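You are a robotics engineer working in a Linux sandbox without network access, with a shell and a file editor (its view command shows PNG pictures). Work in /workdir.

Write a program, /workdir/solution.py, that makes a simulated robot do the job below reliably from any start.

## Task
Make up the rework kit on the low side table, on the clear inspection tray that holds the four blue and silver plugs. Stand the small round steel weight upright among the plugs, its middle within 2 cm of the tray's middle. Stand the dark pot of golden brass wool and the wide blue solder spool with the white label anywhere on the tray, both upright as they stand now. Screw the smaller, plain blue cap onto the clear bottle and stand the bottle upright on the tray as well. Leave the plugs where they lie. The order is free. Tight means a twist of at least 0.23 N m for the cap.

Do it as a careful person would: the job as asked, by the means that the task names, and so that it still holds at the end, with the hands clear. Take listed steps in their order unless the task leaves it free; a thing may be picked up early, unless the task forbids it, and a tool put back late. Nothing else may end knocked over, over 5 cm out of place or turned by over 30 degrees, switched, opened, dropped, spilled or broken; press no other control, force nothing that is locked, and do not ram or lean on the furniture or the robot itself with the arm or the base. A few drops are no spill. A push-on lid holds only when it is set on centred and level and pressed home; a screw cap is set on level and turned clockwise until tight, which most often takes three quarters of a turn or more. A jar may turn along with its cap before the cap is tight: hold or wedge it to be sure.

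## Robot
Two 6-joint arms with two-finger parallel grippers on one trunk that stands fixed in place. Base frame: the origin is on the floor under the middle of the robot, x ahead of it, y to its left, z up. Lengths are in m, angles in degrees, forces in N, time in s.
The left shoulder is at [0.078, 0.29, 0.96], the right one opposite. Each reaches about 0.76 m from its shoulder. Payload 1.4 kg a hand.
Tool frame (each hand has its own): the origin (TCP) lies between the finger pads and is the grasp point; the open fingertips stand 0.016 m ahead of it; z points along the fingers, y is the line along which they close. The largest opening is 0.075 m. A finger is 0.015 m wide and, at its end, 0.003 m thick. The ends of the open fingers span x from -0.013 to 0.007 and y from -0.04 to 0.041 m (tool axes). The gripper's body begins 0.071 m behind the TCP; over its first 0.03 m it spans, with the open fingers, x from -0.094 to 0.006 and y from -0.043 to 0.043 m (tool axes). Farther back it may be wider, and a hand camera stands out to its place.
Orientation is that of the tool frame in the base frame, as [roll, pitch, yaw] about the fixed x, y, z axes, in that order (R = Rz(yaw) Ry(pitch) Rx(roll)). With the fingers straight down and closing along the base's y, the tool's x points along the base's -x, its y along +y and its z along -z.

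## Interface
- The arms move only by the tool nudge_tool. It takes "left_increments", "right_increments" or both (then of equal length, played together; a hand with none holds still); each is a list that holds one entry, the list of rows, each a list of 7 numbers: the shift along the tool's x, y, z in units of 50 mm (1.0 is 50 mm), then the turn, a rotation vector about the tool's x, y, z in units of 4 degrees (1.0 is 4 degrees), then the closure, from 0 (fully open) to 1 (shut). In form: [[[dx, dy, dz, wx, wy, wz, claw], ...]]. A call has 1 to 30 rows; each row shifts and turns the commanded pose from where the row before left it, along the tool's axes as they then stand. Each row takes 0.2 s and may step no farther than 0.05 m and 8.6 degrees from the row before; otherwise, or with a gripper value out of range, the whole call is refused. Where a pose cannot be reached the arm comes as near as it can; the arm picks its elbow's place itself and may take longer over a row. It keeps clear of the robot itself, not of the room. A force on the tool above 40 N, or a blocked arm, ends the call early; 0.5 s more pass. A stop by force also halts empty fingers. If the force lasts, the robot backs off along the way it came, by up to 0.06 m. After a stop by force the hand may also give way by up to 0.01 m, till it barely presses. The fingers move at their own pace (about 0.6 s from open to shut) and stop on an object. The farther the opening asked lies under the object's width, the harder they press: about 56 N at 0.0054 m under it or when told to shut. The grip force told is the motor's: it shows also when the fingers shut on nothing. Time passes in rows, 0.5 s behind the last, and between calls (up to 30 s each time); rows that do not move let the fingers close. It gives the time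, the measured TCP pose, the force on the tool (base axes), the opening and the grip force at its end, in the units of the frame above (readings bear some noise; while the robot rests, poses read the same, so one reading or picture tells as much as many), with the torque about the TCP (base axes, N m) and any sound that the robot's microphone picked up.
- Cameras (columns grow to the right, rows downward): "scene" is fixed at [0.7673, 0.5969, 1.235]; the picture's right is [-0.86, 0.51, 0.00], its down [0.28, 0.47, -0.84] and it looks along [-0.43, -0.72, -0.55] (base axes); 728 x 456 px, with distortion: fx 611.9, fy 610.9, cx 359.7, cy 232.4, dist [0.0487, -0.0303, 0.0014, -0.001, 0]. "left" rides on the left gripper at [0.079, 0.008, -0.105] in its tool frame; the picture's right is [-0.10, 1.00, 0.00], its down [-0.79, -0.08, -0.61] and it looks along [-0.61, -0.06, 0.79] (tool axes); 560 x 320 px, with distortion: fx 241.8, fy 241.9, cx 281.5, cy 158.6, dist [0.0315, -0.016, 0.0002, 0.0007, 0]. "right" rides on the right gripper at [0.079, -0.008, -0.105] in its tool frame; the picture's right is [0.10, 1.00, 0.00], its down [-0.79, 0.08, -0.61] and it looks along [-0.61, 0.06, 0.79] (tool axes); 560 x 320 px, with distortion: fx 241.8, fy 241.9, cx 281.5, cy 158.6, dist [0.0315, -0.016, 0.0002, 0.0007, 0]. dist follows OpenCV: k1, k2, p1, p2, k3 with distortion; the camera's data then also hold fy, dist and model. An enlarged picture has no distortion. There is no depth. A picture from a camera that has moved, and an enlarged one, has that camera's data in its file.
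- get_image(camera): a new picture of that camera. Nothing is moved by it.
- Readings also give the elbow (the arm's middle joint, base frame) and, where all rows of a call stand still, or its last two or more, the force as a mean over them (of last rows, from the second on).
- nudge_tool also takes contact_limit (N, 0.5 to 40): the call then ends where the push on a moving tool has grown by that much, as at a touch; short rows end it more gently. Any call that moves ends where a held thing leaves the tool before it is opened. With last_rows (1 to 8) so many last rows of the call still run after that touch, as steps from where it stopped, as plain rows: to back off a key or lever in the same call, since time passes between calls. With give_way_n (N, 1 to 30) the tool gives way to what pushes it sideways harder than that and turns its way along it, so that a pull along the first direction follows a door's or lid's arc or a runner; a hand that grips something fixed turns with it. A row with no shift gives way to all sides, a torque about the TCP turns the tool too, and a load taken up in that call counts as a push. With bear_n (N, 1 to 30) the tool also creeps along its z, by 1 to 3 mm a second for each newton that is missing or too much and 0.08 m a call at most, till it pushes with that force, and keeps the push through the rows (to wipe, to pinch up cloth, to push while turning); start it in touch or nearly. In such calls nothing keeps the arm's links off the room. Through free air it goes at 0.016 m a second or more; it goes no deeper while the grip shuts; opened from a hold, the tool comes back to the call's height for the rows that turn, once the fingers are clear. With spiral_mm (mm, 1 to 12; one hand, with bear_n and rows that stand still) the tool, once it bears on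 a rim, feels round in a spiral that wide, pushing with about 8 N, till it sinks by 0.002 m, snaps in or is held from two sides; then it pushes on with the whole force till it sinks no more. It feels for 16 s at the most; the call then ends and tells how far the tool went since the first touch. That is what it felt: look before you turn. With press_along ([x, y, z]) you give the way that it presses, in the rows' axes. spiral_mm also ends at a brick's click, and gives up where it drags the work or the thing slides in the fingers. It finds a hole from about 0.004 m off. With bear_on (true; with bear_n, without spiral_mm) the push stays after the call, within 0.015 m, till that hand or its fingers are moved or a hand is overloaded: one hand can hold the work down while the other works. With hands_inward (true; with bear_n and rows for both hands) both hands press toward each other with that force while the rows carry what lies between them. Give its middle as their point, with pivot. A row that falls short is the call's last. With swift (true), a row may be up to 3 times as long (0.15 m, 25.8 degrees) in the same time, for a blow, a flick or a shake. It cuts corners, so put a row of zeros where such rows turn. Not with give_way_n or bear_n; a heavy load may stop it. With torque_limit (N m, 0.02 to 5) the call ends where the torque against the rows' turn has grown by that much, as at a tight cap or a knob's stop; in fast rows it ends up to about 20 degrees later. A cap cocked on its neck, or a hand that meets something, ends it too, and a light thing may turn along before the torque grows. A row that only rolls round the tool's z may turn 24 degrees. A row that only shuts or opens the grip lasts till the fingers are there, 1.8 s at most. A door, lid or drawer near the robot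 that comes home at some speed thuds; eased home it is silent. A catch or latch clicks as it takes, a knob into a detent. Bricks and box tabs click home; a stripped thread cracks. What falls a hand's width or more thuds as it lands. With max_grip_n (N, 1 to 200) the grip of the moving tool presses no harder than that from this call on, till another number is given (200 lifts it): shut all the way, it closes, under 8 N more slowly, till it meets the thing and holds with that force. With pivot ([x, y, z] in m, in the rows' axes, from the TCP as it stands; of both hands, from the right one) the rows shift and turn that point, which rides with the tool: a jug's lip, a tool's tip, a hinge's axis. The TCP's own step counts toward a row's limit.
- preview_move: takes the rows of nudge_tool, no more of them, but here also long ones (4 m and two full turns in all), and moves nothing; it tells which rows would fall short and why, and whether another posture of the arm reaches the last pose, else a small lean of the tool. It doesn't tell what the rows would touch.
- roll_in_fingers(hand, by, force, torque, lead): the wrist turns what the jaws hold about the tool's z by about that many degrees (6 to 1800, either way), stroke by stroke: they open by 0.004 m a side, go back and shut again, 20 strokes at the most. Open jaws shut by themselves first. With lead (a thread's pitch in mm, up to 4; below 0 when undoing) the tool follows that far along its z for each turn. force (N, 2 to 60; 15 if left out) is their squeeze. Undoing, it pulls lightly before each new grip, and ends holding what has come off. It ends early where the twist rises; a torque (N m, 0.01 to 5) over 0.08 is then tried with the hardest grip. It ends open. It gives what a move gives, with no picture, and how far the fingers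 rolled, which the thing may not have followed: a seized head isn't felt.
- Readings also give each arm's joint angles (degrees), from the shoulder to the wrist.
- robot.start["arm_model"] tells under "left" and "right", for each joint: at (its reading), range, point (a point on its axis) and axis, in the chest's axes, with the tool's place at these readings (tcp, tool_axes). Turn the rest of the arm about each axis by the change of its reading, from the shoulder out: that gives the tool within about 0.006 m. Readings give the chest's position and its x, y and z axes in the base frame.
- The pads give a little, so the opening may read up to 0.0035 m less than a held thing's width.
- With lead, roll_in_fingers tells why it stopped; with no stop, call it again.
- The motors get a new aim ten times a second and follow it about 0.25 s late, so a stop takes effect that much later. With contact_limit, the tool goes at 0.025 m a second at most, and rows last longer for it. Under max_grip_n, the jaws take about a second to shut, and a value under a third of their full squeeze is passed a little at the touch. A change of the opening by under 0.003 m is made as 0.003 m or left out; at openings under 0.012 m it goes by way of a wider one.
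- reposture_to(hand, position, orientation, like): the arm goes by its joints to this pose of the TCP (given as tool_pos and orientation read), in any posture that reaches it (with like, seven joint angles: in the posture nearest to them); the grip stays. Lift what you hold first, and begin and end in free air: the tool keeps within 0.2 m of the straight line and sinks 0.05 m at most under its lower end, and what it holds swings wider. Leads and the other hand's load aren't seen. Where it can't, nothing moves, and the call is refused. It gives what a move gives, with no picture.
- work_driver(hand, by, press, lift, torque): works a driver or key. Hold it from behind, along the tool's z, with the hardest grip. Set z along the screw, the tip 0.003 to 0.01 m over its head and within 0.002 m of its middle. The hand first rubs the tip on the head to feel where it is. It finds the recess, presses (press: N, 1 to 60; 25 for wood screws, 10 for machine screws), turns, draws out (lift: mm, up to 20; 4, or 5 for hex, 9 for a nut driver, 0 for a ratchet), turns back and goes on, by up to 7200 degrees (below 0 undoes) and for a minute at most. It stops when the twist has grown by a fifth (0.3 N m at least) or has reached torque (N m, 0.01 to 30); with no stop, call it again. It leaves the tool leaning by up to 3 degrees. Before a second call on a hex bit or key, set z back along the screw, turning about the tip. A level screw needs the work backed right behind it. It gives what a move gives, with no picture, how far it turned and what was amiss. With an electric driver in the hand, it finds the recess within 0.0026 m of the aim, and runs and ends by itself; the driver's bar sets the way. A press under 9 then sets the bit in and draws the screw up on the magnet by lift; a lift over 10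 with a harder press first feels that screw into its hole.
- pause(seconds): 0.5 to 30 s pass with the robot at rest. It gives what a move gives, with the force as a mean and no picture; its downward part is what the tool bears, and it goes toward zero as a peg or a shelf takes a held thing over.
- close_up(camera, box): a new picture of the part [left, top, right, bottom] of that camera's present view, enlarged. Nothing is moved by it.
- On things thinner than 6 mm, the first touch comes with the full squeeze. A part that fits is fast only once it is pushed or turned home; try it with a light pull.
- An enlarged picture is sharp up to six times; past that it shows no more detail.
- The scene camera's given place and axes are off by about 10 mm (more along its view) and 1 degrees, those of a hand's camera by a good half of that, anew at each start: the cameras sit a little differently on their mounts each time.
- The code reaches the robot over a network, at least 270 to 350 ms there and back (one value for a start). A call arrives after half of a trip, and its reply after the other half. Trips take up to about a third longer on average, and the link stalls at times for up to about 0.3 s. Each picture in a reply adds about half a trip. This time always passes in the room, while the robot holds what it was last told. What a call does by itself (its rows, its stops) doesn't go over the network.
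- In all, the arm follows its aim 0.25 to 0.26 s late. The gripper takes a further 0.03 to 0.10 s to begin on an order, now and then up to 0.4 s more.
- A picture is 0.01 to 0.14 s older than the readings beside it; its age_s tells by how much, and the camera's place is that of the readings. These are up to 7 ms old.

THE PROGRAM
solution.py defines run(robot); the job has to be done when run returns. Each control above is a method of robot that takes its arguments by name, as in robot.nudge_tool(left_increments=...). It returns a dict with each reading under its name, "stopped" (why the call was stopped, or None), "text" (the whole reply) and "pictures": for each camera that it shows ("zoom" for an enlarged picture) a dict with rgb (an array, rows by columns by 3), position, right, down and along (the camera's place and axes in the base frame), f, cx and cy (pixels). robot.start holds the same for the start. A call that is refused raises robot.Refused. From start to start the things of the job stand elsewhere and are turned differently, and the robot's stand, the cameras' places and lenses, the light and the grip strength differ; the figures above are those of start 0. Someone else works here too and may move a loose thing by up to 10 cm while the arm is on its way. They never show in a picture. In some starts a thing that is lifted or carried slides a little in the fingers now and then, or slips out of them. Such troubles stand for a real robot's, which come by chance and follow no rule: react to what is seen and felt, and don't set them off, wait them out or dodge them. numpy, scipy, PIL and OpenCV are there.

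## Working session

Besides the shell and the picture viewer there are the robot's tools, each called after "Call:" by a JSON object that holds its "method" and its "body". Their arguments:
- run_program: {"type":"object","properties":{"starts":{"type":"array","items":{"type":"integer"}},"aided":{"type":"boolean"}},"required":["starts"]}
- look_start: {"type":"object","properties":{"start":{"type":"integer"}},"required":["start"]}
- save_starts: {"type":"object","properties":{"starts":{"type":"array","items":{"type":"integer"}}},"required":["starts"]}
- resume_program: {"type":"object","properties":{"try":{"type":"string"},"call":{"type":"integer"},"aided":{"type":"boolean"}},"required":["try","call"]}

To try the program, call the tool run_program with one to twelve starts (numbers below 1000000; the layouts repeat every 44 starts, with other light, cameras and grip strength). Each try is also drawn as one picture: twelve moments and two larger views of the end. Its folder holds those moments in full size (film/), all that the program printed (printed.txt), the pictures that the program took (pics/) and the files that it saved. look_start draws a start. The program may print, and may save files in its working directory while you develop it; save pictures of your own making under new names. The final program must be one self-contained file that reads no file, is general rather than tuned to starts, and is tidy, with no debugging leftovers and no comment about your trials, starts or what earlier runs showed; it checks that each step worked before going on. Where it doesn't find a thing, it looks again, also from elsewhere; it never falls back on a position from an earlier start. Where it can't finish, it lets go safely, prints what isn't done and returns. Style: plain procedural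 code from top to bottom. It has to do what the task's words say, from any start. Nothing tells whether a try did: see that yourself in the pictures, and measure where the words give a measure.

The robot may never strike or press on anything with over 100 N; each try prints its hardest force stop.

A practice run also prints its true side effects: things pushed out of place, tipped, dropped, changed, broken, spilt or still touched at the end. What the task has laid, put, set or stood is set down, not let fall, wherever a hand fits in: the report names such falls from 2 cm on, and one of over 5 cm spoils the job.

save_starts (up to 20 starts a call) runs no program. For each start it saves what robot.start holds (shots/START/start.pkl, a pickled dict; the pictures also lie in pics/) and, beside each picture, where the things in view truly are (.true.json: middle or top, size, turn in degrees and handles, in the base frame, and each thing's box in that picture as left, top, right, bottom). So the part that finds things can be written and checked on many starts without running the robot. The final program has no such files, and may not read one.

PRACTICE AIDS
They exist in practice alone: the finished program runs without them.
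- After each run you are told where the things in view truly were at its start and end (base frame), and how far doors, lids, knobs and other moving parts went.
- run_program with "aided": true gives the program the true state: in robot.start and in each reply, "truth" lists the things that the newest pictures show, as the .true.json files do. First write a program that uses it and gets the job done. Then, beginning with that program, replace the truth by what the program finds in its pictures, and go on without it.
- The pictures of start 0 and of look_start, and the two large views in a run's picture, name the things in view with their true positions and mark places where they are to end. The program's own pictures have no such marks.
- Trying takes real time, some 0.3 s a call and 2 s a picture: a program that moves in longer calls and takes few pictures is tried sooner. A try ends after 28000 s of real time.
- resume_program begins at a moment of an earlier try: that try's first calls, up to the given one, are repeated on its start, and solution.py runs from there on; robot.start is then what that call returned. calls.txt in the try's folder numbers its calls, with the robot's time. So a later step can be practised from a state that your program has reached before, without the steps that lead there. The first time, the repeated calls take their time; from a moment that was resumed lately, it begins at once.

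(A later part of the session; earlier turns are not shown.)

```bash
cd /workdir && cat src/a_head.py src/b_vision.py
```

```text
"""Makes up the rework kit on the inspection tray."""
import itertools

import cv2
import numpy as np
from scipy.spatial.transform import Rotation

# ----------------------------------------------------------------------------------------------
# Dimensions (metres and degrees)
# ----------------------------------------------------------------------------------------------
UP = np.array([0.0, 0.0, 1.0])
HANDS = ("left", "right")
CAMERAS = ("scene", *HANDS)
ARM_BASE = {"left": np.array([0.06, 0.3, 0.96]), "right": np.array([0.06, -0.3, 0.96])}
SHOULDER_OUT, UPPER_ARM, FOREARM, WRIST_LINK, ELBOW_BEND = 0.02, 0.264, 0.2522, 0.074, 13.75
WRIST_TO_TCP = np.array([0.0435, 0.0, 0.1666])
CAMERA_ON_TOOL = np.array([0.079, 0.0, -0.105])
FULL_OPENING = 0.075

TABLE_TOP = 0.66
TRAY_HALF = np.array([0.151, 0.106])
TRAY_FLOOR, TRAY_CROSS, TRAY_RIBS, TRAY_RIM, PLUG_TOP = 0.004, 0.01, 0.013, 0.016, 0.024
PLUG_PLACES = [(a * 0.04, b * 0.055) for a in (-1, 1) for b in (-1, 1)]

# The inspection machine, from the floor under its drawer's knob; x points into it. Its reel and
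# its stiff tape hang over the side table.
KNOB_HEIGHT, CABINET_TOP, CABINET_HALF = 0.652, 0.727, 0.307
REEL = np.array([-0.428, 0.118, 1.175])
TAPE = np.array([(-0.428, 0.133, 1.07), (-0.378, 0.13, 1.016), (-0.308, 0.118, 0.96), (-0.228, 0.106, 0.92),
                 (-0.128, 0.086, 0.888), (-0.028, 0.07, 0.876), (0.1, 0.068, 0.876)])

# Each round thing is a stack of drums: radius, bottom, top.
DRUMS = {
    "cap": [(0.0235, 0.0, 0.026)],
    "spool": [(0.0338, 0.037, 0.04), (0.0338, 0.0, 0.003), (0.029, 0.003, 0.037)],
    "pot": [(0.0275, 0.0, 0.025), (0.02, 0.025, 0.036)],
    "weight": [(0.0158, 0.0, 0.027), (0.0096, 0.036, 0.043), (0.005, 0.027, 0.036)],
    "bottle": [(0.0343, 0.0, 0.09), (0.018, 0.113, 0.136), (0.029, 0.09, 0.113)],
    "capped bottle": [(0.0343, 0.0, 0.09), (0.0235, 0.118, 0.144), (0.029, 0.09, 0.113)],
}
THINGS = list(DRUMS) + ["tray"]

# Picture planes, and the drums whose outline shows in them: drum, plane, contrast (0: either way).
GREY, BLUE, GOLD = 0, 1, 2
OUTLINES = {
    "cap": [(0, BLUE, 1)],
    "spool": [(0, BLUE, 1), (1, BLUE, 1)],
    "pot": [(0, GREY, -1)],
    "weight": [(0, GREY, 0), (1, GREY, 0)],
    "bottle": [(0, GREY, 0)],
    "capped bottle": [(0, GREY, 0), (1, BLUE, 1)],
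}

# All that the program knows: the robot, its last readings, the estimate and its covariance, ...
job = {}


# ----------------------------------------------------------------------------------------------
# Geometry of the arms
# ----------------------------------------------------------------------------------------------
def turn(vector):
    return Rotation.from_rotvec(vector).as_matrix()


def turn_vector(matrix):
    return Rotation.from_matrix(matrix).as_rotvec()


def level(angle):
    """The level unit vector(s) at this angle (radians) from the x axis."""
    return np.stack([np.cos(angle), np.sin(angle), np.zeros_like(angle, dtype=float)], -1)


def unit(vector):
    return vector / (np.linalg.norm(vector, axis=-1, keepdims=True) + 1e-12)


def tool_axes(heading, tilt):
    """Fingers leaning from straight down toward the heading, closing along a level line."""
    ahead, lean = level(np.radians(heading)), np.radians(np.asarray(tilt, float))[..., None]
    z = ahead * np.sin(lean) - UP * np.cos(lean)
    y = np.cross(UP, ahead)
    return np.stack([np.cross(y, z), y, z], -1)


def pose_of(way):
    """A way is a tool pose with level jaws, as x, y, z, heading and tilt."""
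    return way[..., :3], tool_axes(way[..., 3], way[..., 4])


def way_of(position, axes):
    ahead = np.cross(axes[:, 1], UP)
    return np.r_[position, np.degrees([np.arctan2(ahead[1], ahead[0]), np.arctan2(axes[:, 2] @ ahead, -axes[2, 2])])]


def raised(way, height):
    return way + np.array([0, 0, height, 0, 0])


def bearing(hand, points):
    offset = points[..., :3] - ARM_BASE[hand]
    return np.degrees(np.arctan2(offset[..., 1], offset[..., 0]))


def other_hand(hand):
    return HANDS[1 - HANDS.index(hand)]


def posture(hand, position, axes):
    """Inverse kinematics for one pose or many: joint angles, joint places and joint axes."""
    wrist = position - axes @ WRIST_TO_TCP
    base = ARM_BASE[hand] + 0 * wrist
    swing = np.arctan2((wrist - base)[..., 1], (wrist - base)[..., 0])
    out, across, z = level(swing), level(swing + np.pi / 2), axes[..., 2] + 0 * wrist
    side = (z * across).sum(-1)
    link = unit(z - side[..., None] * across)
    shoulder, fourth = base + SHOULDER_OUT * out, wrist - WRIST_LINK * link
    far, high = ((fourth - shoulder) * out).sum(-1), (fourth - shoulder)[..., 2]
    cosine = (far ** 2 + high ** 2 - UPPER_ARM ** 2 - FOREARM ** 2) / (2 * UPPER_ARM * FOREARM)
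    bend = np.arccos(np.clip(cosine, -1, 1))
    lift = np.arctan2(far, high) - np.arctan2(FOREARM * np.sin(bend), UPPER_ARM + FOREARM * np.cos(bend))
    elbow = shoulder + UPPER_ARM * (np.sin(lift)[..., None] * out + np.cos(lift)[..., None] * UP)
    pitch = np.arctan2((link * out).sum(-1), link[..., 2]) % (2 * np.pi)
    fifth = np.cross(across, link)
    roll = np.arctan2((axes[..., 0] * np.cross(z, fifth)).sum(-1), (axes[..., 0] * fifth).sum(-1))
    bend = bend + np.radians(ELBOW_BEND)
    angles = np.degrees(np.stack([swing, lift, bend, pitch - lift - bend, -np.arcsin(side), roll], -1))
    places = np.stack([base, shoulder, elbow, fourth, wrist, wrist], -2)
    directions = np.stack([UP + 0 * wrist, across, across, across, fifth, z], -2)
    return angles, places, directions


def read_pose(hand):
    """The tool's pose as the motors tell it."""
    reading = job["reading"]
    axes = Rotation.from_euler("xyz", reading[hand + "_orientation"], degrees=True).as_matrix()
    return np.array(reading[hand + "_tool_pos"], float), axes


# ----------------------------------------------------------------------------------------------
# The estimate: errors of the arms and cameras, and the poses of the things, with one covariance
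# ----------------------------------------------------------------------------------------------
SPREADS = {"scene": [0.012] * 3 + [0.02] * 3}
for _hand in HANDS:
    SPREADS[_hand + " joints"] = np.radians([1.0, 2.0, 2.0, 3.0, 3.0, 4.0])
    SPREADS[_hand + " play"] = np.radians([0.15, 0.12, 0.15, 0.25, 0.25, 0.25])
    SPREADS[_hand + " sag"] = np.radians([1.0, 1.0, 1.0])
    SPREADS[_hand + " mount"] = [0.005] * 3 + [0.009] * 3
for _name in THINGS:
    SPREADS[_name] = [0.03, 0.03, 0.0003, 0.002, 0.002, 0.1 if _name == "tray" else 0.002]
_ends = np.cumsum([len(spread) for spread in SPREADS.values()])
SLOT = {key: slice(end - len(SPREADS[key]), end) for key, end in zip(SPREADS, _ends)}
STATE_SIZE = _ends[-1]
USUAL_SAG = np.radians([0.7, 0.5, 2.0])


def reset_estimate():
    job.update(state=np.zeros(STATE_SIZE), axes={}, known=set(), held={}, lost={}, imagined={})
    job["cover"] = np.diag(np.concatenate(list(SPREADS.values())) ** 2)
    for hand in HANDS:
        job["state"][SLOT[hand + " sag"]] = USUAL_SAG


def loosen(key, spread):
    """Forgets how this part of the estimate hangs on the others, and gives it a new spread."""
    job["cover"][SLOT[key], :] = 0
    job["cover"][:, SLOT[key]] = 0
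    job["cover"][SLOT[key], SLOT[key]] = np.diag(np.square(spread))


def widen(key, spread):
    job["cover"][SLOT[key], SLOT[key]] += np.diag(np.square(spread))


def frame_of(name):
    """The frame in which a thing's pose is kept: the tool's while it is held, else the base's."""
    return true_pose(job["held"][name]) if name in job["held"] else (np.zeros(3), np.eye(3))


def put(name, position, axes=np.eye(3), spread=None):
    """Enters a thing into the estimate at this pose of its foot."""
    origin, frame = frame_of(name)
    job["state"][SLOT[name]] = np.r_[(position - origin) @ frame, np.zeros(3)]
    job["axes"][name] = frame.T @ axes
    loosen(name, SPREADS[name] if spread is None else spread)
    job["known"].add(name)
    job["lost"].pop(name, None)


def own_pose(name):
    state = job["state"][SLOT[name]]
    return state[:3].copy(), turn(state[3:]) @ job["axes"][name]


def place_of(name):
    origin, frame = frame_of(name)
    return origin + frame @ own_pose(name)[0]


def axes_of(name):
    return frame_of(name)[1] @ own_pose(name)[1]


def standing():
    return [name for name in THINGS if name in job["known"] and name not in job["held"]]


def load_of(hand):
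    return [name for name, holder in job["held"].items() if holder == hand]


def arm_error(hand, position, axes):
    """The rigid motion (turn, shift) from a read pose to the true one, and its derivatives."""
    state = job["state"]
    _, places, directions = posture(hand, position, axes)
    hand_mass, arm_mass = position - axes @ [0.04, 0, 0.15], (places[2] + places[3]) / 2
    load = np.array([(1.2 * (hand_mass - places[j]) + 1.5 * (j < 3) * (arm_mass - places[j]))
                     @ np.cross(directions[j], UP) for j in (1, 2, 3)])
    errors = state[SLOT[hand + " joints"]] + state[SLOT[hand + " play"]]
    errors[1:4] += state[SLOT[hand + " sag"]] * load
    spin, shift, twists = np.eye(3), np.zeros(3), np.zeros((6, 6))
    for j in range(6):
        place, direction = spin @ places[j] + shift, spin @ directions[j]
        twists[:, j] = np.r_[np.cross(place, direction), direction]
        step = turn(direction * errors[j])
        spin, shift = step @ spin, step @ (shift - place) + place
    slopes = np.zeros((6, STATE_SIZE))
    slopes[:, SLOT[hand + " joints"]] = slopes[:, SLOT[hand + " play"]] = twists
    slopes[:, SLOT[hand + " sag"]] = twists[:, 1:4] * load
    return spin, shift, slopes


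def true_pose(hand):
    position, axes = read_pose(hand)
    spin, shift, _ = arm_error(hand, position, axes)
    return spin @ position + shift, spin @ axes


def motor_pose(hand, position, axes):
    """The pose that the motors have to read for the tool to be truly at this one."""
    read = position, axes
    for _ in range(4):
        spin, shift, _ = arm_error(hand, *read)
        read = spin.T @ (position - shift), spin.T @ axes
    return read


def camera_pose(view):
    """A view's true place and axes, and the derivatives of its twist by the estimate."""
    state, camera = job["state"], view["camera"]
    if camera == "scene":
        key, frame = "scene", np.eye(3)
        spin, shift, slopes = np.eye(3), np.zeros(3), np.zeros((6, STATE_SIZE))
    else:
        key, frame = camera + " mount", view["tool"][1]
        spin, shift, slopes = arm_error(camera, *view["tool"])
    error = state[SLOT[key]]
    eye = spin @ (view["place"] + frame @ error[:3]) + shift
    axes = spin @ turn(frame @ error[3:]) @ view["axes"]
    frame = spin @ frame
    slopes[:, SLOT[key]] = np.block([[frame, np.cross(eye, frame.T).T], [np.zeros((3, 3)), frame]])
    return eye, axes, slopes


# ----------------------------------------------------------------------------------------------
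# Pictures, and the outlines that the things are expected to show in them
# ----------------------------------------------------------------------------------------------
def make_view(camera, picture):
    """An undistorted picture with its planes and with the camera's pose as read."""
    rgb, f = picture["rgb"], picture["f"]
    covered = np.zeros(rgb.shape[:2], np.uint8)
    if "dist" in picture:
        lens = np.array([[f, 0, picture["cx"]], [0, picture["fy"], picture["cy"]], [0, 0, 1]])
        square = np.array([[f, 0, picture["cx"]], [0, f, picture["cy"]], [0, 0, 1]])
        maps = cv2.initUndistortRectifyMap(lens, np.array(picture["dist"], float), None, square,
                                           rgb.shape[1::-1], cv2.CV_32FC1)
        rgb = cv2.remap(rgb, *maps, cv2.INTER_LINEAR, borderMode=cv2.BORDER_REPLICATE)
        covered = cv2.remap(covered, *maps, cv2.INTER_NEAREST, borderValue=1)
    smooth = cv2.GaussianBlur(rgb.astype(np.float32), (0, 0), 0.7)
    smooth *= 170 / max(np.percentile(smooth.mean(2), 90), 60)
    red, green, blue = cv2.split(smooth)
    planes = cv2.merge([(red + green + blue) / 3, np.maximum(blue - np.maximum(red, green), 0),
                        np.maximum(np.minimum(red, 1.3 * green) - 1.3 * blue, 0)])
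    u, _, vt = np.linalg.svd(np.array([picture["right"], picture["down"], picture["along"]]).T)
    view = {"camera": camera, "colour": smooth, "planes": planes, "border": covered, "covered": covered.copy(), "fields": {},
            "f": f, "centre": np.array([picture["cx"], picture["cy"]]),
            "place": np.array(picture["position"], float), "axes": u @ vt}
    if camera != "scene":
        view["tool"], view["opening"] = read_pose(camera), job["reading"][camera + "_grip_width"]
    return view


def project(view, points, pose=None):
    """Pixels and depths of points in a view."""
    eye, axes = (pose or camera_pose(view))[:2]
    local = (points - eye) @ axes
    return view["f"] * local[..., :2] / np.maximum(local[..., 2:], 0.01) + view["centre"], local[..., 2]


def sample(image, pixels, outside=0.0):
    """Bilinear samples of an image at an array of pixels."""
    flat = np.ascontiguousarray(pixels, np.float32).reshape(-1, 2)
    padded = np.zeros((len(flat) // 1024 * 1024 + 1024, 2), np.float32)
    padded[:len(flat)] = flat
    values = cv2.remap(image, padded.reshape(-1, 1024, 2), None, cv2.INTER_LINEAR, borderValue=(outside,) * 4)
    return values.reshape(len(padded), -1)[:len(flat)].reshape(pixels.shape[:-1] + image.shape[2:])


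def stroke(points, tangents, outward, plane, contrast, width=0.0):
    """Rows of an outline. With a width it is a light or dark line, without one a step."""
    count = np.ones((len(points), 1))
    return np.hstack([points, tangents * count, outward * count, count * [plane, contrast, width]])


def straight(start, end, count, outward, plane, contrast, width=0.0):
    start, end = np.array(start, float), np.array(end, float)
    points = start + np.outer((np.arange(count) + 0.5) / count, end - start)
    return stroke(points, unit(end - start), np.array(outward, float), plane, contrast, width)


def ring(radius, height, count, plane, contrast, width=0.0):
    angles = np.arange(count) * 2 * np.pi / count
    return stroke(radius * level(angles) + height * UP, level(angles + np.pi / 2), level(angles),
                  plane, contrast, width)


def flanks(lower, upper, count, eye, plane, contrast):
    """The two side lines of a cone between two (radius, height) circles, seen from the eye."""
    slope = (upper[0] - lower[0]) / (upper[1] - lower[1])
    cosine = (lower[0] + slope * (eye[2] - lower[1])) / (np.hypot(eye[0], eye[1]) + 1e-9)
    sides = [level(np.arctan2(eye[1], eye[0]) + s * np.arccos(cosine)) for s in (-1, 1) if abs(cosine) < 1]
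    return [straight(lower[0] * n + lower[1] * UP, upper[0] * n + upper[1] * UP, count, n, plane, contrast)
            for n in sides]


def drum_outline(drum, eye, plane, contrast, ends=(0, 1)):
    radius, heights = drum[0], drum[1:]
    count = int(radius * 1500) + 12
< truncated lines 339-370 >
... 0.016), 6, s * UP, GREY, -1)]
    return np.vstack(parts)


def finger_outline(opening):
    parts = []
    for s in (-1, 1):
        y = s * opening / 2
        parts += [straight((0.006, y + s * 0.0027, 0.012), (0.006, y + s * 0.0064, -0.01), 10, (0, s, 0), GREY, -1),
                  straight((0.006, y + s * 0.008, -0.015), (0.006, y + s * 0.0202, -0.045), 10, (0, s, 0), GREY, -1),
                  straight((0.0045, y + s * 0.0007, 0.0157), (0.0045, y + s * 0.0017, 0.0157), 3, (0, 0, 1), GREY, -1),
                  straight((-0.0155, y, 0.006), (-0.036, y, -0.0245), 10, (0, -s, 0), GREY, -1)]
    return np.vstack(parts)


def behind_drum(points, eye, drum, margin):
    """Which points the drum hides from the eye; all in the drum's own frame."""
    ray = eye - points
    a, b = (ray[:, :2] ** 2).sum(1) + 1e-12, (points[:, :2] * ray[:, :2]).sum(1)
    square = b * b - a * ((points[:, :2] ** 2).sum(1) - (drum[0] + margin) ** 2)
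    root = np.sqrt(np.maximum(square, 0))
    ends = (np.array(drum[1:])[:, None] - points[:, 2]) / np.where(ray[:, 2] == 0, 1e-9, ray[:, 2])
    enters = np.maximum.reduce([(-b - root) / a, ends.min(0), 0 * a + 1e-3])
    return (square > 0) & (enters < np.minimum.reduce([(root - b) / a, ends.max(0), 0 * a + 1]))


def opaque_drums(name):
    return {"bottle": [], "tray": [], "capped bottle": DRUMS["capped bottle"][1:2]}.get(name, DRUMS.get(name))


def placed(rows, position, axes):
    rows[:, :9] = (rows[:, :9].reshape(-1, 3) @ axes.T).reshape(-1, 9)
    rows[:, :3] += position
    return rows


def outline(name, eye, position, axes):
    """The outline rows of a thing at this pose, as far as it doesn't hide them itself."""
    near = (eye - position) @ axes
    parts = [tray_outline()] if name == "tray" else [machine_outline()] if name == "machine" else []
    for index, plane, contrast in OUTLINES.get(name, []):
        drum = DRUMS[name][index]
        rows = np.vstack(drum_outline(drum, near, plane, contrast, (0,) if "bottle" in name and index == 0 else (0, 1)))
        for other in opaque_drums(name):
            if other != drum:
                rows = rows[~behind_drum(rows[:, :3], near, other, -0.0003)]
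        parts.append(rows)
    if name == "pot":
        rows = ring(0.0232, 0.0255, 24, GOLD, 1)
        parts.append(rows[~behind_drum(rows[:, :3], near, DRUMS[name][1], 0.0)])
    if name == "bottle":
        parts += [ring(0.0169, 0.136, 48, GREY, -1, 0.0022)]
        parts += flanks((0.018, 0.115), (0.018, 0.134), 4, near, GREY, 0)
        parts += flanks((0.0308, 0.099), (0.0195, 0.111), 4, near, GREY, 0)
    return placed(np.vstack(parts), position, axes)


def unhidden(points, eye, name):
    """Which points of one thing the other things leave in sight."""
    free = np.ones(len(points), bool)
    for other in job["known"] - {name}:
        position, axes = place_of(other), axes_of(other)
        for drum in opaque_drums(other):
            free &= ~behind_drum((points - position) @ axes, (eye - position) @ axes, drum, 0.002)
    return free


def in_picture(view, rows, pose):
    """Pixels, outward normals and pixels per metre across the outline, for outline rows."""
    pixels, depth = project(view, rows[:, :3], pose)
    along = project(view, rows[:, :3] + 1e-4 * rows[:, 3:6], pose)[0] - pixels
    normals = unit(along[:, ::-1] * [1, -1])
    across = ((project(view, rows[:, :3] + 1e-4 * rows[:, 6:9], pose)[0] - pixels) * normals).sum(1) / 1e-4
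    return pixels, normals * np.where(across < 0, -1, 1)[:, None], abs(across), depth


def is_covered(view, pixels):
    return sample(view["covered"], pixels, 1) > 0


def cover_robot(view):
    """Marks the parts of the picture that the robot itself fills."""
    pose = camera_pose(view)
    covered = view["covered"]
    covered[:3], covered[-3:], covered[:, :3], covered[:, -3:] = 1, 1, 1, 1
    for hand in HANDS:
        position, axes = true_pose(hand)
        if hand == view["camera"]:
            slack = 0.0015 + 2 * np.sqrt(job["cover"].diagonal()[SLOT[hand + " mount"]][:3].max())
            y = view["opening"] / 2
            blocks = [[(x, s * (y + out), z) for x, out, z in FINGER_CORNERS] for s in (-1, 1)]
            blocks.append(list(itertools.product((-0.094, 0.007), (-0.06, 0.06), (-0.057, -0.08))))
            for corners in blocks:
                hull = cv2.convexHull(project(view, position + np.array(corners) @ axes.T, pose)[0].astype(np.int32))
                cv2.fillConvexPoly(covered, hull, 1)
                cv2.polylines(covered, [hull], True, 1, int(2 * slack * view["f"] / 0.13) + 1)
        else:
            centres, radii = arm_spheres(hand, position[None], axes[None], FULL_OPENING)
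            pixels, depths = project(view, centres[0], pose)
            for pixel, depth, radius in zip(pixels, depths, radii):
                if depth > 0.05:
                    cv2.circle(covered, pixel.astype(int).tolist(), int(view["f"] * (radius + 0.008) / depth), 1, -1)


# ----------------------------------------------------------------------------------------------
# Finding things by their outlines, and refining the estimate from their edges
# ----------------------------------------------------------------------------------------------
def edge_fields(view, blur):
    """Edge directions, widened by the blur: signed for each plane, then unsigned for grey."""
    blur = 2 ** (round(2 * np.log2(max(blur, 1.0))) / 2)
    if blur not in view["fields"]:
        planes = cv2.GaussianBlur(view["planes"], (0, 0), blur / 3)
        gx, gy = (cv2.Sobel(planes, cv2.CV_32F, a, 1 - a) * (view["covered"] == 0)[..., None] / 8 for a in (1, 0))
        soft = [cv2.GaussianBlur(g, (0, 0), blur) for g in (gx, gy, gx * gx + gy * gy, gx * gx - gy * gy, 2 * gx * gy)]
        floor = np.float32([7, 7, 7]) / blur
        size = np.sqrt(soft[0] ** 2 + soft[1] ** 2 + floor ** 2)
        fields = [cv2.merge([-soft[0][..., k] / size[..., k], -soft[1][..., k] / size[..., k]]) for k in range(3)]
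        size = soft[2][..., GREY] + (2.5 / np.sqrt(blur)) ** 2
        view["fields"][blur] = fields + [cv2.merge([soft[3][..., GREY] / size, soft[4][..., GREY] / size])]
    return view["fields"][blur]


def agreement(view, rows, pixels, normals, blur):
    """How well the picture's edges run along outline rows put at these pixels (sets by rows)."""
    fields, result = edge_fields(view, blur), np.zeros(pixels.shape[:2], np.float32)
    unsigned = (rows[:, 10] == 0) | (rows[:, 11] > 0)
    doubled = np.column_stack([normals[:, 0] ** 2 - normals[:, 1] ** 2, 2 * normals[:, 0] * normals[:, 1]])
    wanted = np.where(unsigned[:, None], doubled, normals * rows[:, 10:11]).astype(np.float32)
    kinds = np.where(unsigned, 3, rows[:, 9])
    for kind, field in enumerate(fields):
        chosen = kinds == kind
        if chosen.any():
            result[:, chosen] = (sample(field, pixels[:, chosen]) * wanted[chosen]).sum(2)
    return result


def match(view, name, positions, axes=np.eye(3), step=0.0025):
    """Score and share in sight of a thing at each of these neighbouring positions."""
    pose, middle = camera_pose(view), positions.mean(0)
    rows = outline(name, pose[0], middle, axes)
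    free = unhidden(rows[:, :3], pose[0], name) & (name != "machine" or (middle - pose[0]) @ axes[:, 0] > 0.05)
    _, normals, _, depth = in_picture(view, rows, pose)
    pixels = project(view, rows[None, :, :3] + (positions - middle)[:, None], pose)[0]
    shows = ~is_covered(view, pixels) & free & (depth > 0.04)
    blur = 0.6 * step * view["f"] / max(np.median(depth), 0.05)
    total = (agreement(view, rows, pixels, normals, blur) * shows).sum(1)
    return total / np.maximum(shows.sum(1), 0.6 * len(rows)), shows.mean(1)


def joint_scores(views, name, positions, axes, step):
    """The mean score over the views, each counting as far as it has the thing in sight."""
    scores, shares = np.array([match(view, name, positions, axes, step) for view in views]).transpose(1, 0, 2)
    return scores.sum(0) / np.maximum(np.minimum(shares / 0.6, 1).sum(0), 1)


def grid(centre, reach, step):
    ticks = np.arange(-reach, reach + 1e-9, step)
    return centre + np.array([(x, y, 0) for x in ticks for y in ticks])


def search(views, name, centre, reach, step=0.003):
    """The best place for a round thing within reach of a centre, by all views, and its score."""
    best = (-1.0, centre)
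    tiles = int(np.ceil(reach / 0.03))
    for middle in grid(centre, reach * (1 - 1 / tiles), 2 * reach / tiles):
        positions = grid(middle, reach / tiles, step)
        positions = positions[has_room(name, positions)]
        if len(positions):
            scores = joint_scores(views, name, positions, np.eye(3), step)
            best = max(best, (scores.max(), positions[scores.argmax()]), key=lambda found: found[0])
    return best


def has_room(name, positions, gap=-0.01):
    """Which positions leave this gap between a thing and the others; on the table, also the tray."""
    radius, free = DRUMS[name][0][0], np.ones(len(positions), bool)
    for other in set(standing()) - {name}:
        offsets = (positions - place_of(other)) @ axes_of(other)
        if other != "tray":
            free &= np.hypot(offsets[:, 0], offsets[:, 1]) > radius + DRUMS[other][0][0] + gap
        else:
            outside = (abs(offsets[:, :2]) - TRAY_HALF).max(1)
            free &= (outside > radius + gap) | (positions[:, 2] > TABLE_TOP + TRAY_FLOOR / 2)
    return free


def predict(view, names):
    """Outline rows in sight, their pixels, normals, scales and derivatives, and whose they are."""
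    pose = eye, axes, twists = camera_pose(view)
    parts = []
    for index, name in enumerate(names):
        if name == "fingers":
            hand, rows = view["camera"], placed(finger_outline(view["opening"]), *true_pose(view["camera"]))
        else:
            hand, rows = job["held"].get(name), outline(name, eye, place_of(name), axes_of(name))
        rows = rows[unhidden(rows[:, :3], eye, name) & ((rows[:, :3] - eye) @ axes[:, 2] > 0.04)]
        points = rows[:, :3]
        relative = (arm_error(hand, *read_pose(hand))[2] if hand else 0) - twists
        motion = relative[:3] + np.cross(relative[3:].T, points[:, None]).transpose(0, 2, 1)
        if name != "fingers":
            frame = frame_of(name)[1]
            spins = np.cross(frame.T, (points - place_of(name))[:, None]).transpose(0, 2, 1)
            motion[:, :, SLOT[name]] = np.concatenate([frame + 0 * spins, spins], 2)
        local, motion = (points - eye) @ axes, axes.T @ motion
        slopes = (motion[:, :2] - (local[:, :2] / local[:, 2:])[..., None] * motion[:, 2:]) * view["f"]
        parts.append((rows, *in_picture(view, rows, pose), slopes / local[:, 2, None, None], np.full(len(rows), index)))
    return [np.concatenate(column) for column in zip(*parts)]


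def align(view, names, rounds=5):
    """Moves the estimate, within its covariance, to where the outlines best meet the picture."""
    start, root = job["state"].copy(), np.linalg.cholesky(job["cover"])
    random, best = np.random.default_rng(0), np.zeros(STATE_SIZE)
    for narrowing in 0.45 ** np.arange(rounds):
        rows, pixels, normals, _, _, slopes, owner = predict(view, names)
        if not len(rows):
            break
        shifts = slopes.reshape(-1, STATE_SIZE) @ root
        _, sizes, ways = np.linalg.svd(shifts / np.sqrt(len(rows)), full_matrices=False)
        if sizes[0] * narrowing < 0.7:
            break
        ways = ways[:10]
        draws = 1.3 * narrowing * random.standard_normal((4000 if sizes[0] * narrowing > 5 else 800, len(ways))) @ ways
        draws[0] = 0
        moved = pixels + (draws @ shifts.T).reshape(len(draws), -1, 2)
        fits = agreement(view, rows, moved, normals, min(sizes[0] * narrowing / 4, 4))
        if "fingers" not in names:
            fits *= ~is_covered(view, moved)
        scores = (fits * np.where(rows[:, 9] == GREY, 0.5, 1.0)).sum(1) - 0.7 * ((best + draws) ** 2).sum(1)
        best = best + draws[scores.argmax()]
        job["state"] = start + root @ best


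def edge_offsets(view, rows, pixels, normals, scale, reach):
    """How far outward of each outline row the picture's edge lies, and whether there is one."""
    ticks = np.arange(-reach - 0.5, reach + 0.6, 0.5)
    is_line = rows[:, 11:] > 0
    gap = np.where(is_line, rows[:, 11:] * scale[:, None] / 2 + 1.2, 1.0)
    each = np.arange(len(rows))
    inner, middle, outer = (sample(view["planes"], pixels[:, None] + (ticks + k * gap)[..., None] * normals[:, None])
                            [each, :, rows[:, 9].astype(int)] for k in (-1, 0, 1))
    response = np.where(is_line, middle - (inner + outer) / 2, inner - outer)
    response = np.where(rows[:, 10:11] == 0, abs(response), response * rows[:, 10:11])
    peak = np.argmax((response * np.exp(-0.5 * (ticks / reach) ** 2))[:, 1:-1], 1) + 1
    before, top, after = (response[each, peak + k] for k in (-1, 0, 1))
    offsets = ticks[peak] + 0.25 * np.clip((before - after) / np.minimum(before - 2 * top + after, -1e-6), -3, 3)
    return offsets, top > 5


def refine(view, names, start):
    """One update of the estimate and its covariance from the edges of the named things."""
    prior = np.linalg.inv(job["cover"])
    extra = 3 * len(names)
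    for share in (1.0, 0.7, 0.5, 0.35, 0.25):
        rows, pixels, normals, scale, depth, slopes, owner = predict(view, names)
        if not len(rows):
            return
        per_mm = view["f"] / np.median(depth) / 1000
        reach = max(share * max(4 * per_mm, 4), 2)
        offsets, usable = edge_offsets(view, rows, pixels, normals, scale, reach)
        is_finger = np.array(names)[owner] == "fingers"
        usable &= is_finger | ~is_covered(view, pixels)
        # Each thing's outline may also lie a little wide or to one side in this one picture.
        bias = np.zeros((len(rows), len(names), 3))
        bias[np.arange(len(rows)), owner] = np.column_stack([rows[:, 11] == 0, normals])
        bias *= (0.25 + 0.0002 * view["f"] / depth)[:, None, None]
        design = np.hstack([(slopes * normals[..., None]).sum(1), bias.reshape(len(rows), -1)])
        noise = (0.6 + 0.0004 * view["f"] / depth) * np.where((rows[:, 10] == 0) | (rows[:, 11] > 0.003), 2.5, 1)
        known = np.block([[prior, np.zeros((STATE_SIZE, extra))], [np.zeros((extra, STATE_SIZE)), np.eye(extra)]])
        pull, step = known @ np.r_[start - job["state"], np.zeros(extra)], np.zeros(STATE_SIZE + extra)
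        for slack in reach * np.array([1.0, 0.6, 0.4, 0.3]):
            misfit = (offsets - design @ step) / np.maximum(slack, noise)
            weighted = design.T * (usable / (1 + misfit ** 2) ** 2 / noise ** 2)
            step = np.linalg.solve(weighted @ design + known, weighted @ offsets + pull)
        job["state"] = job["state"] + step[:STATE_SIZE]
    cover = np.linalg.inv(weighted @ design + known)[:STATE_SIZE, :STATE_SIZE]
    job["cover"] = (cover + cover.T) / 2
```

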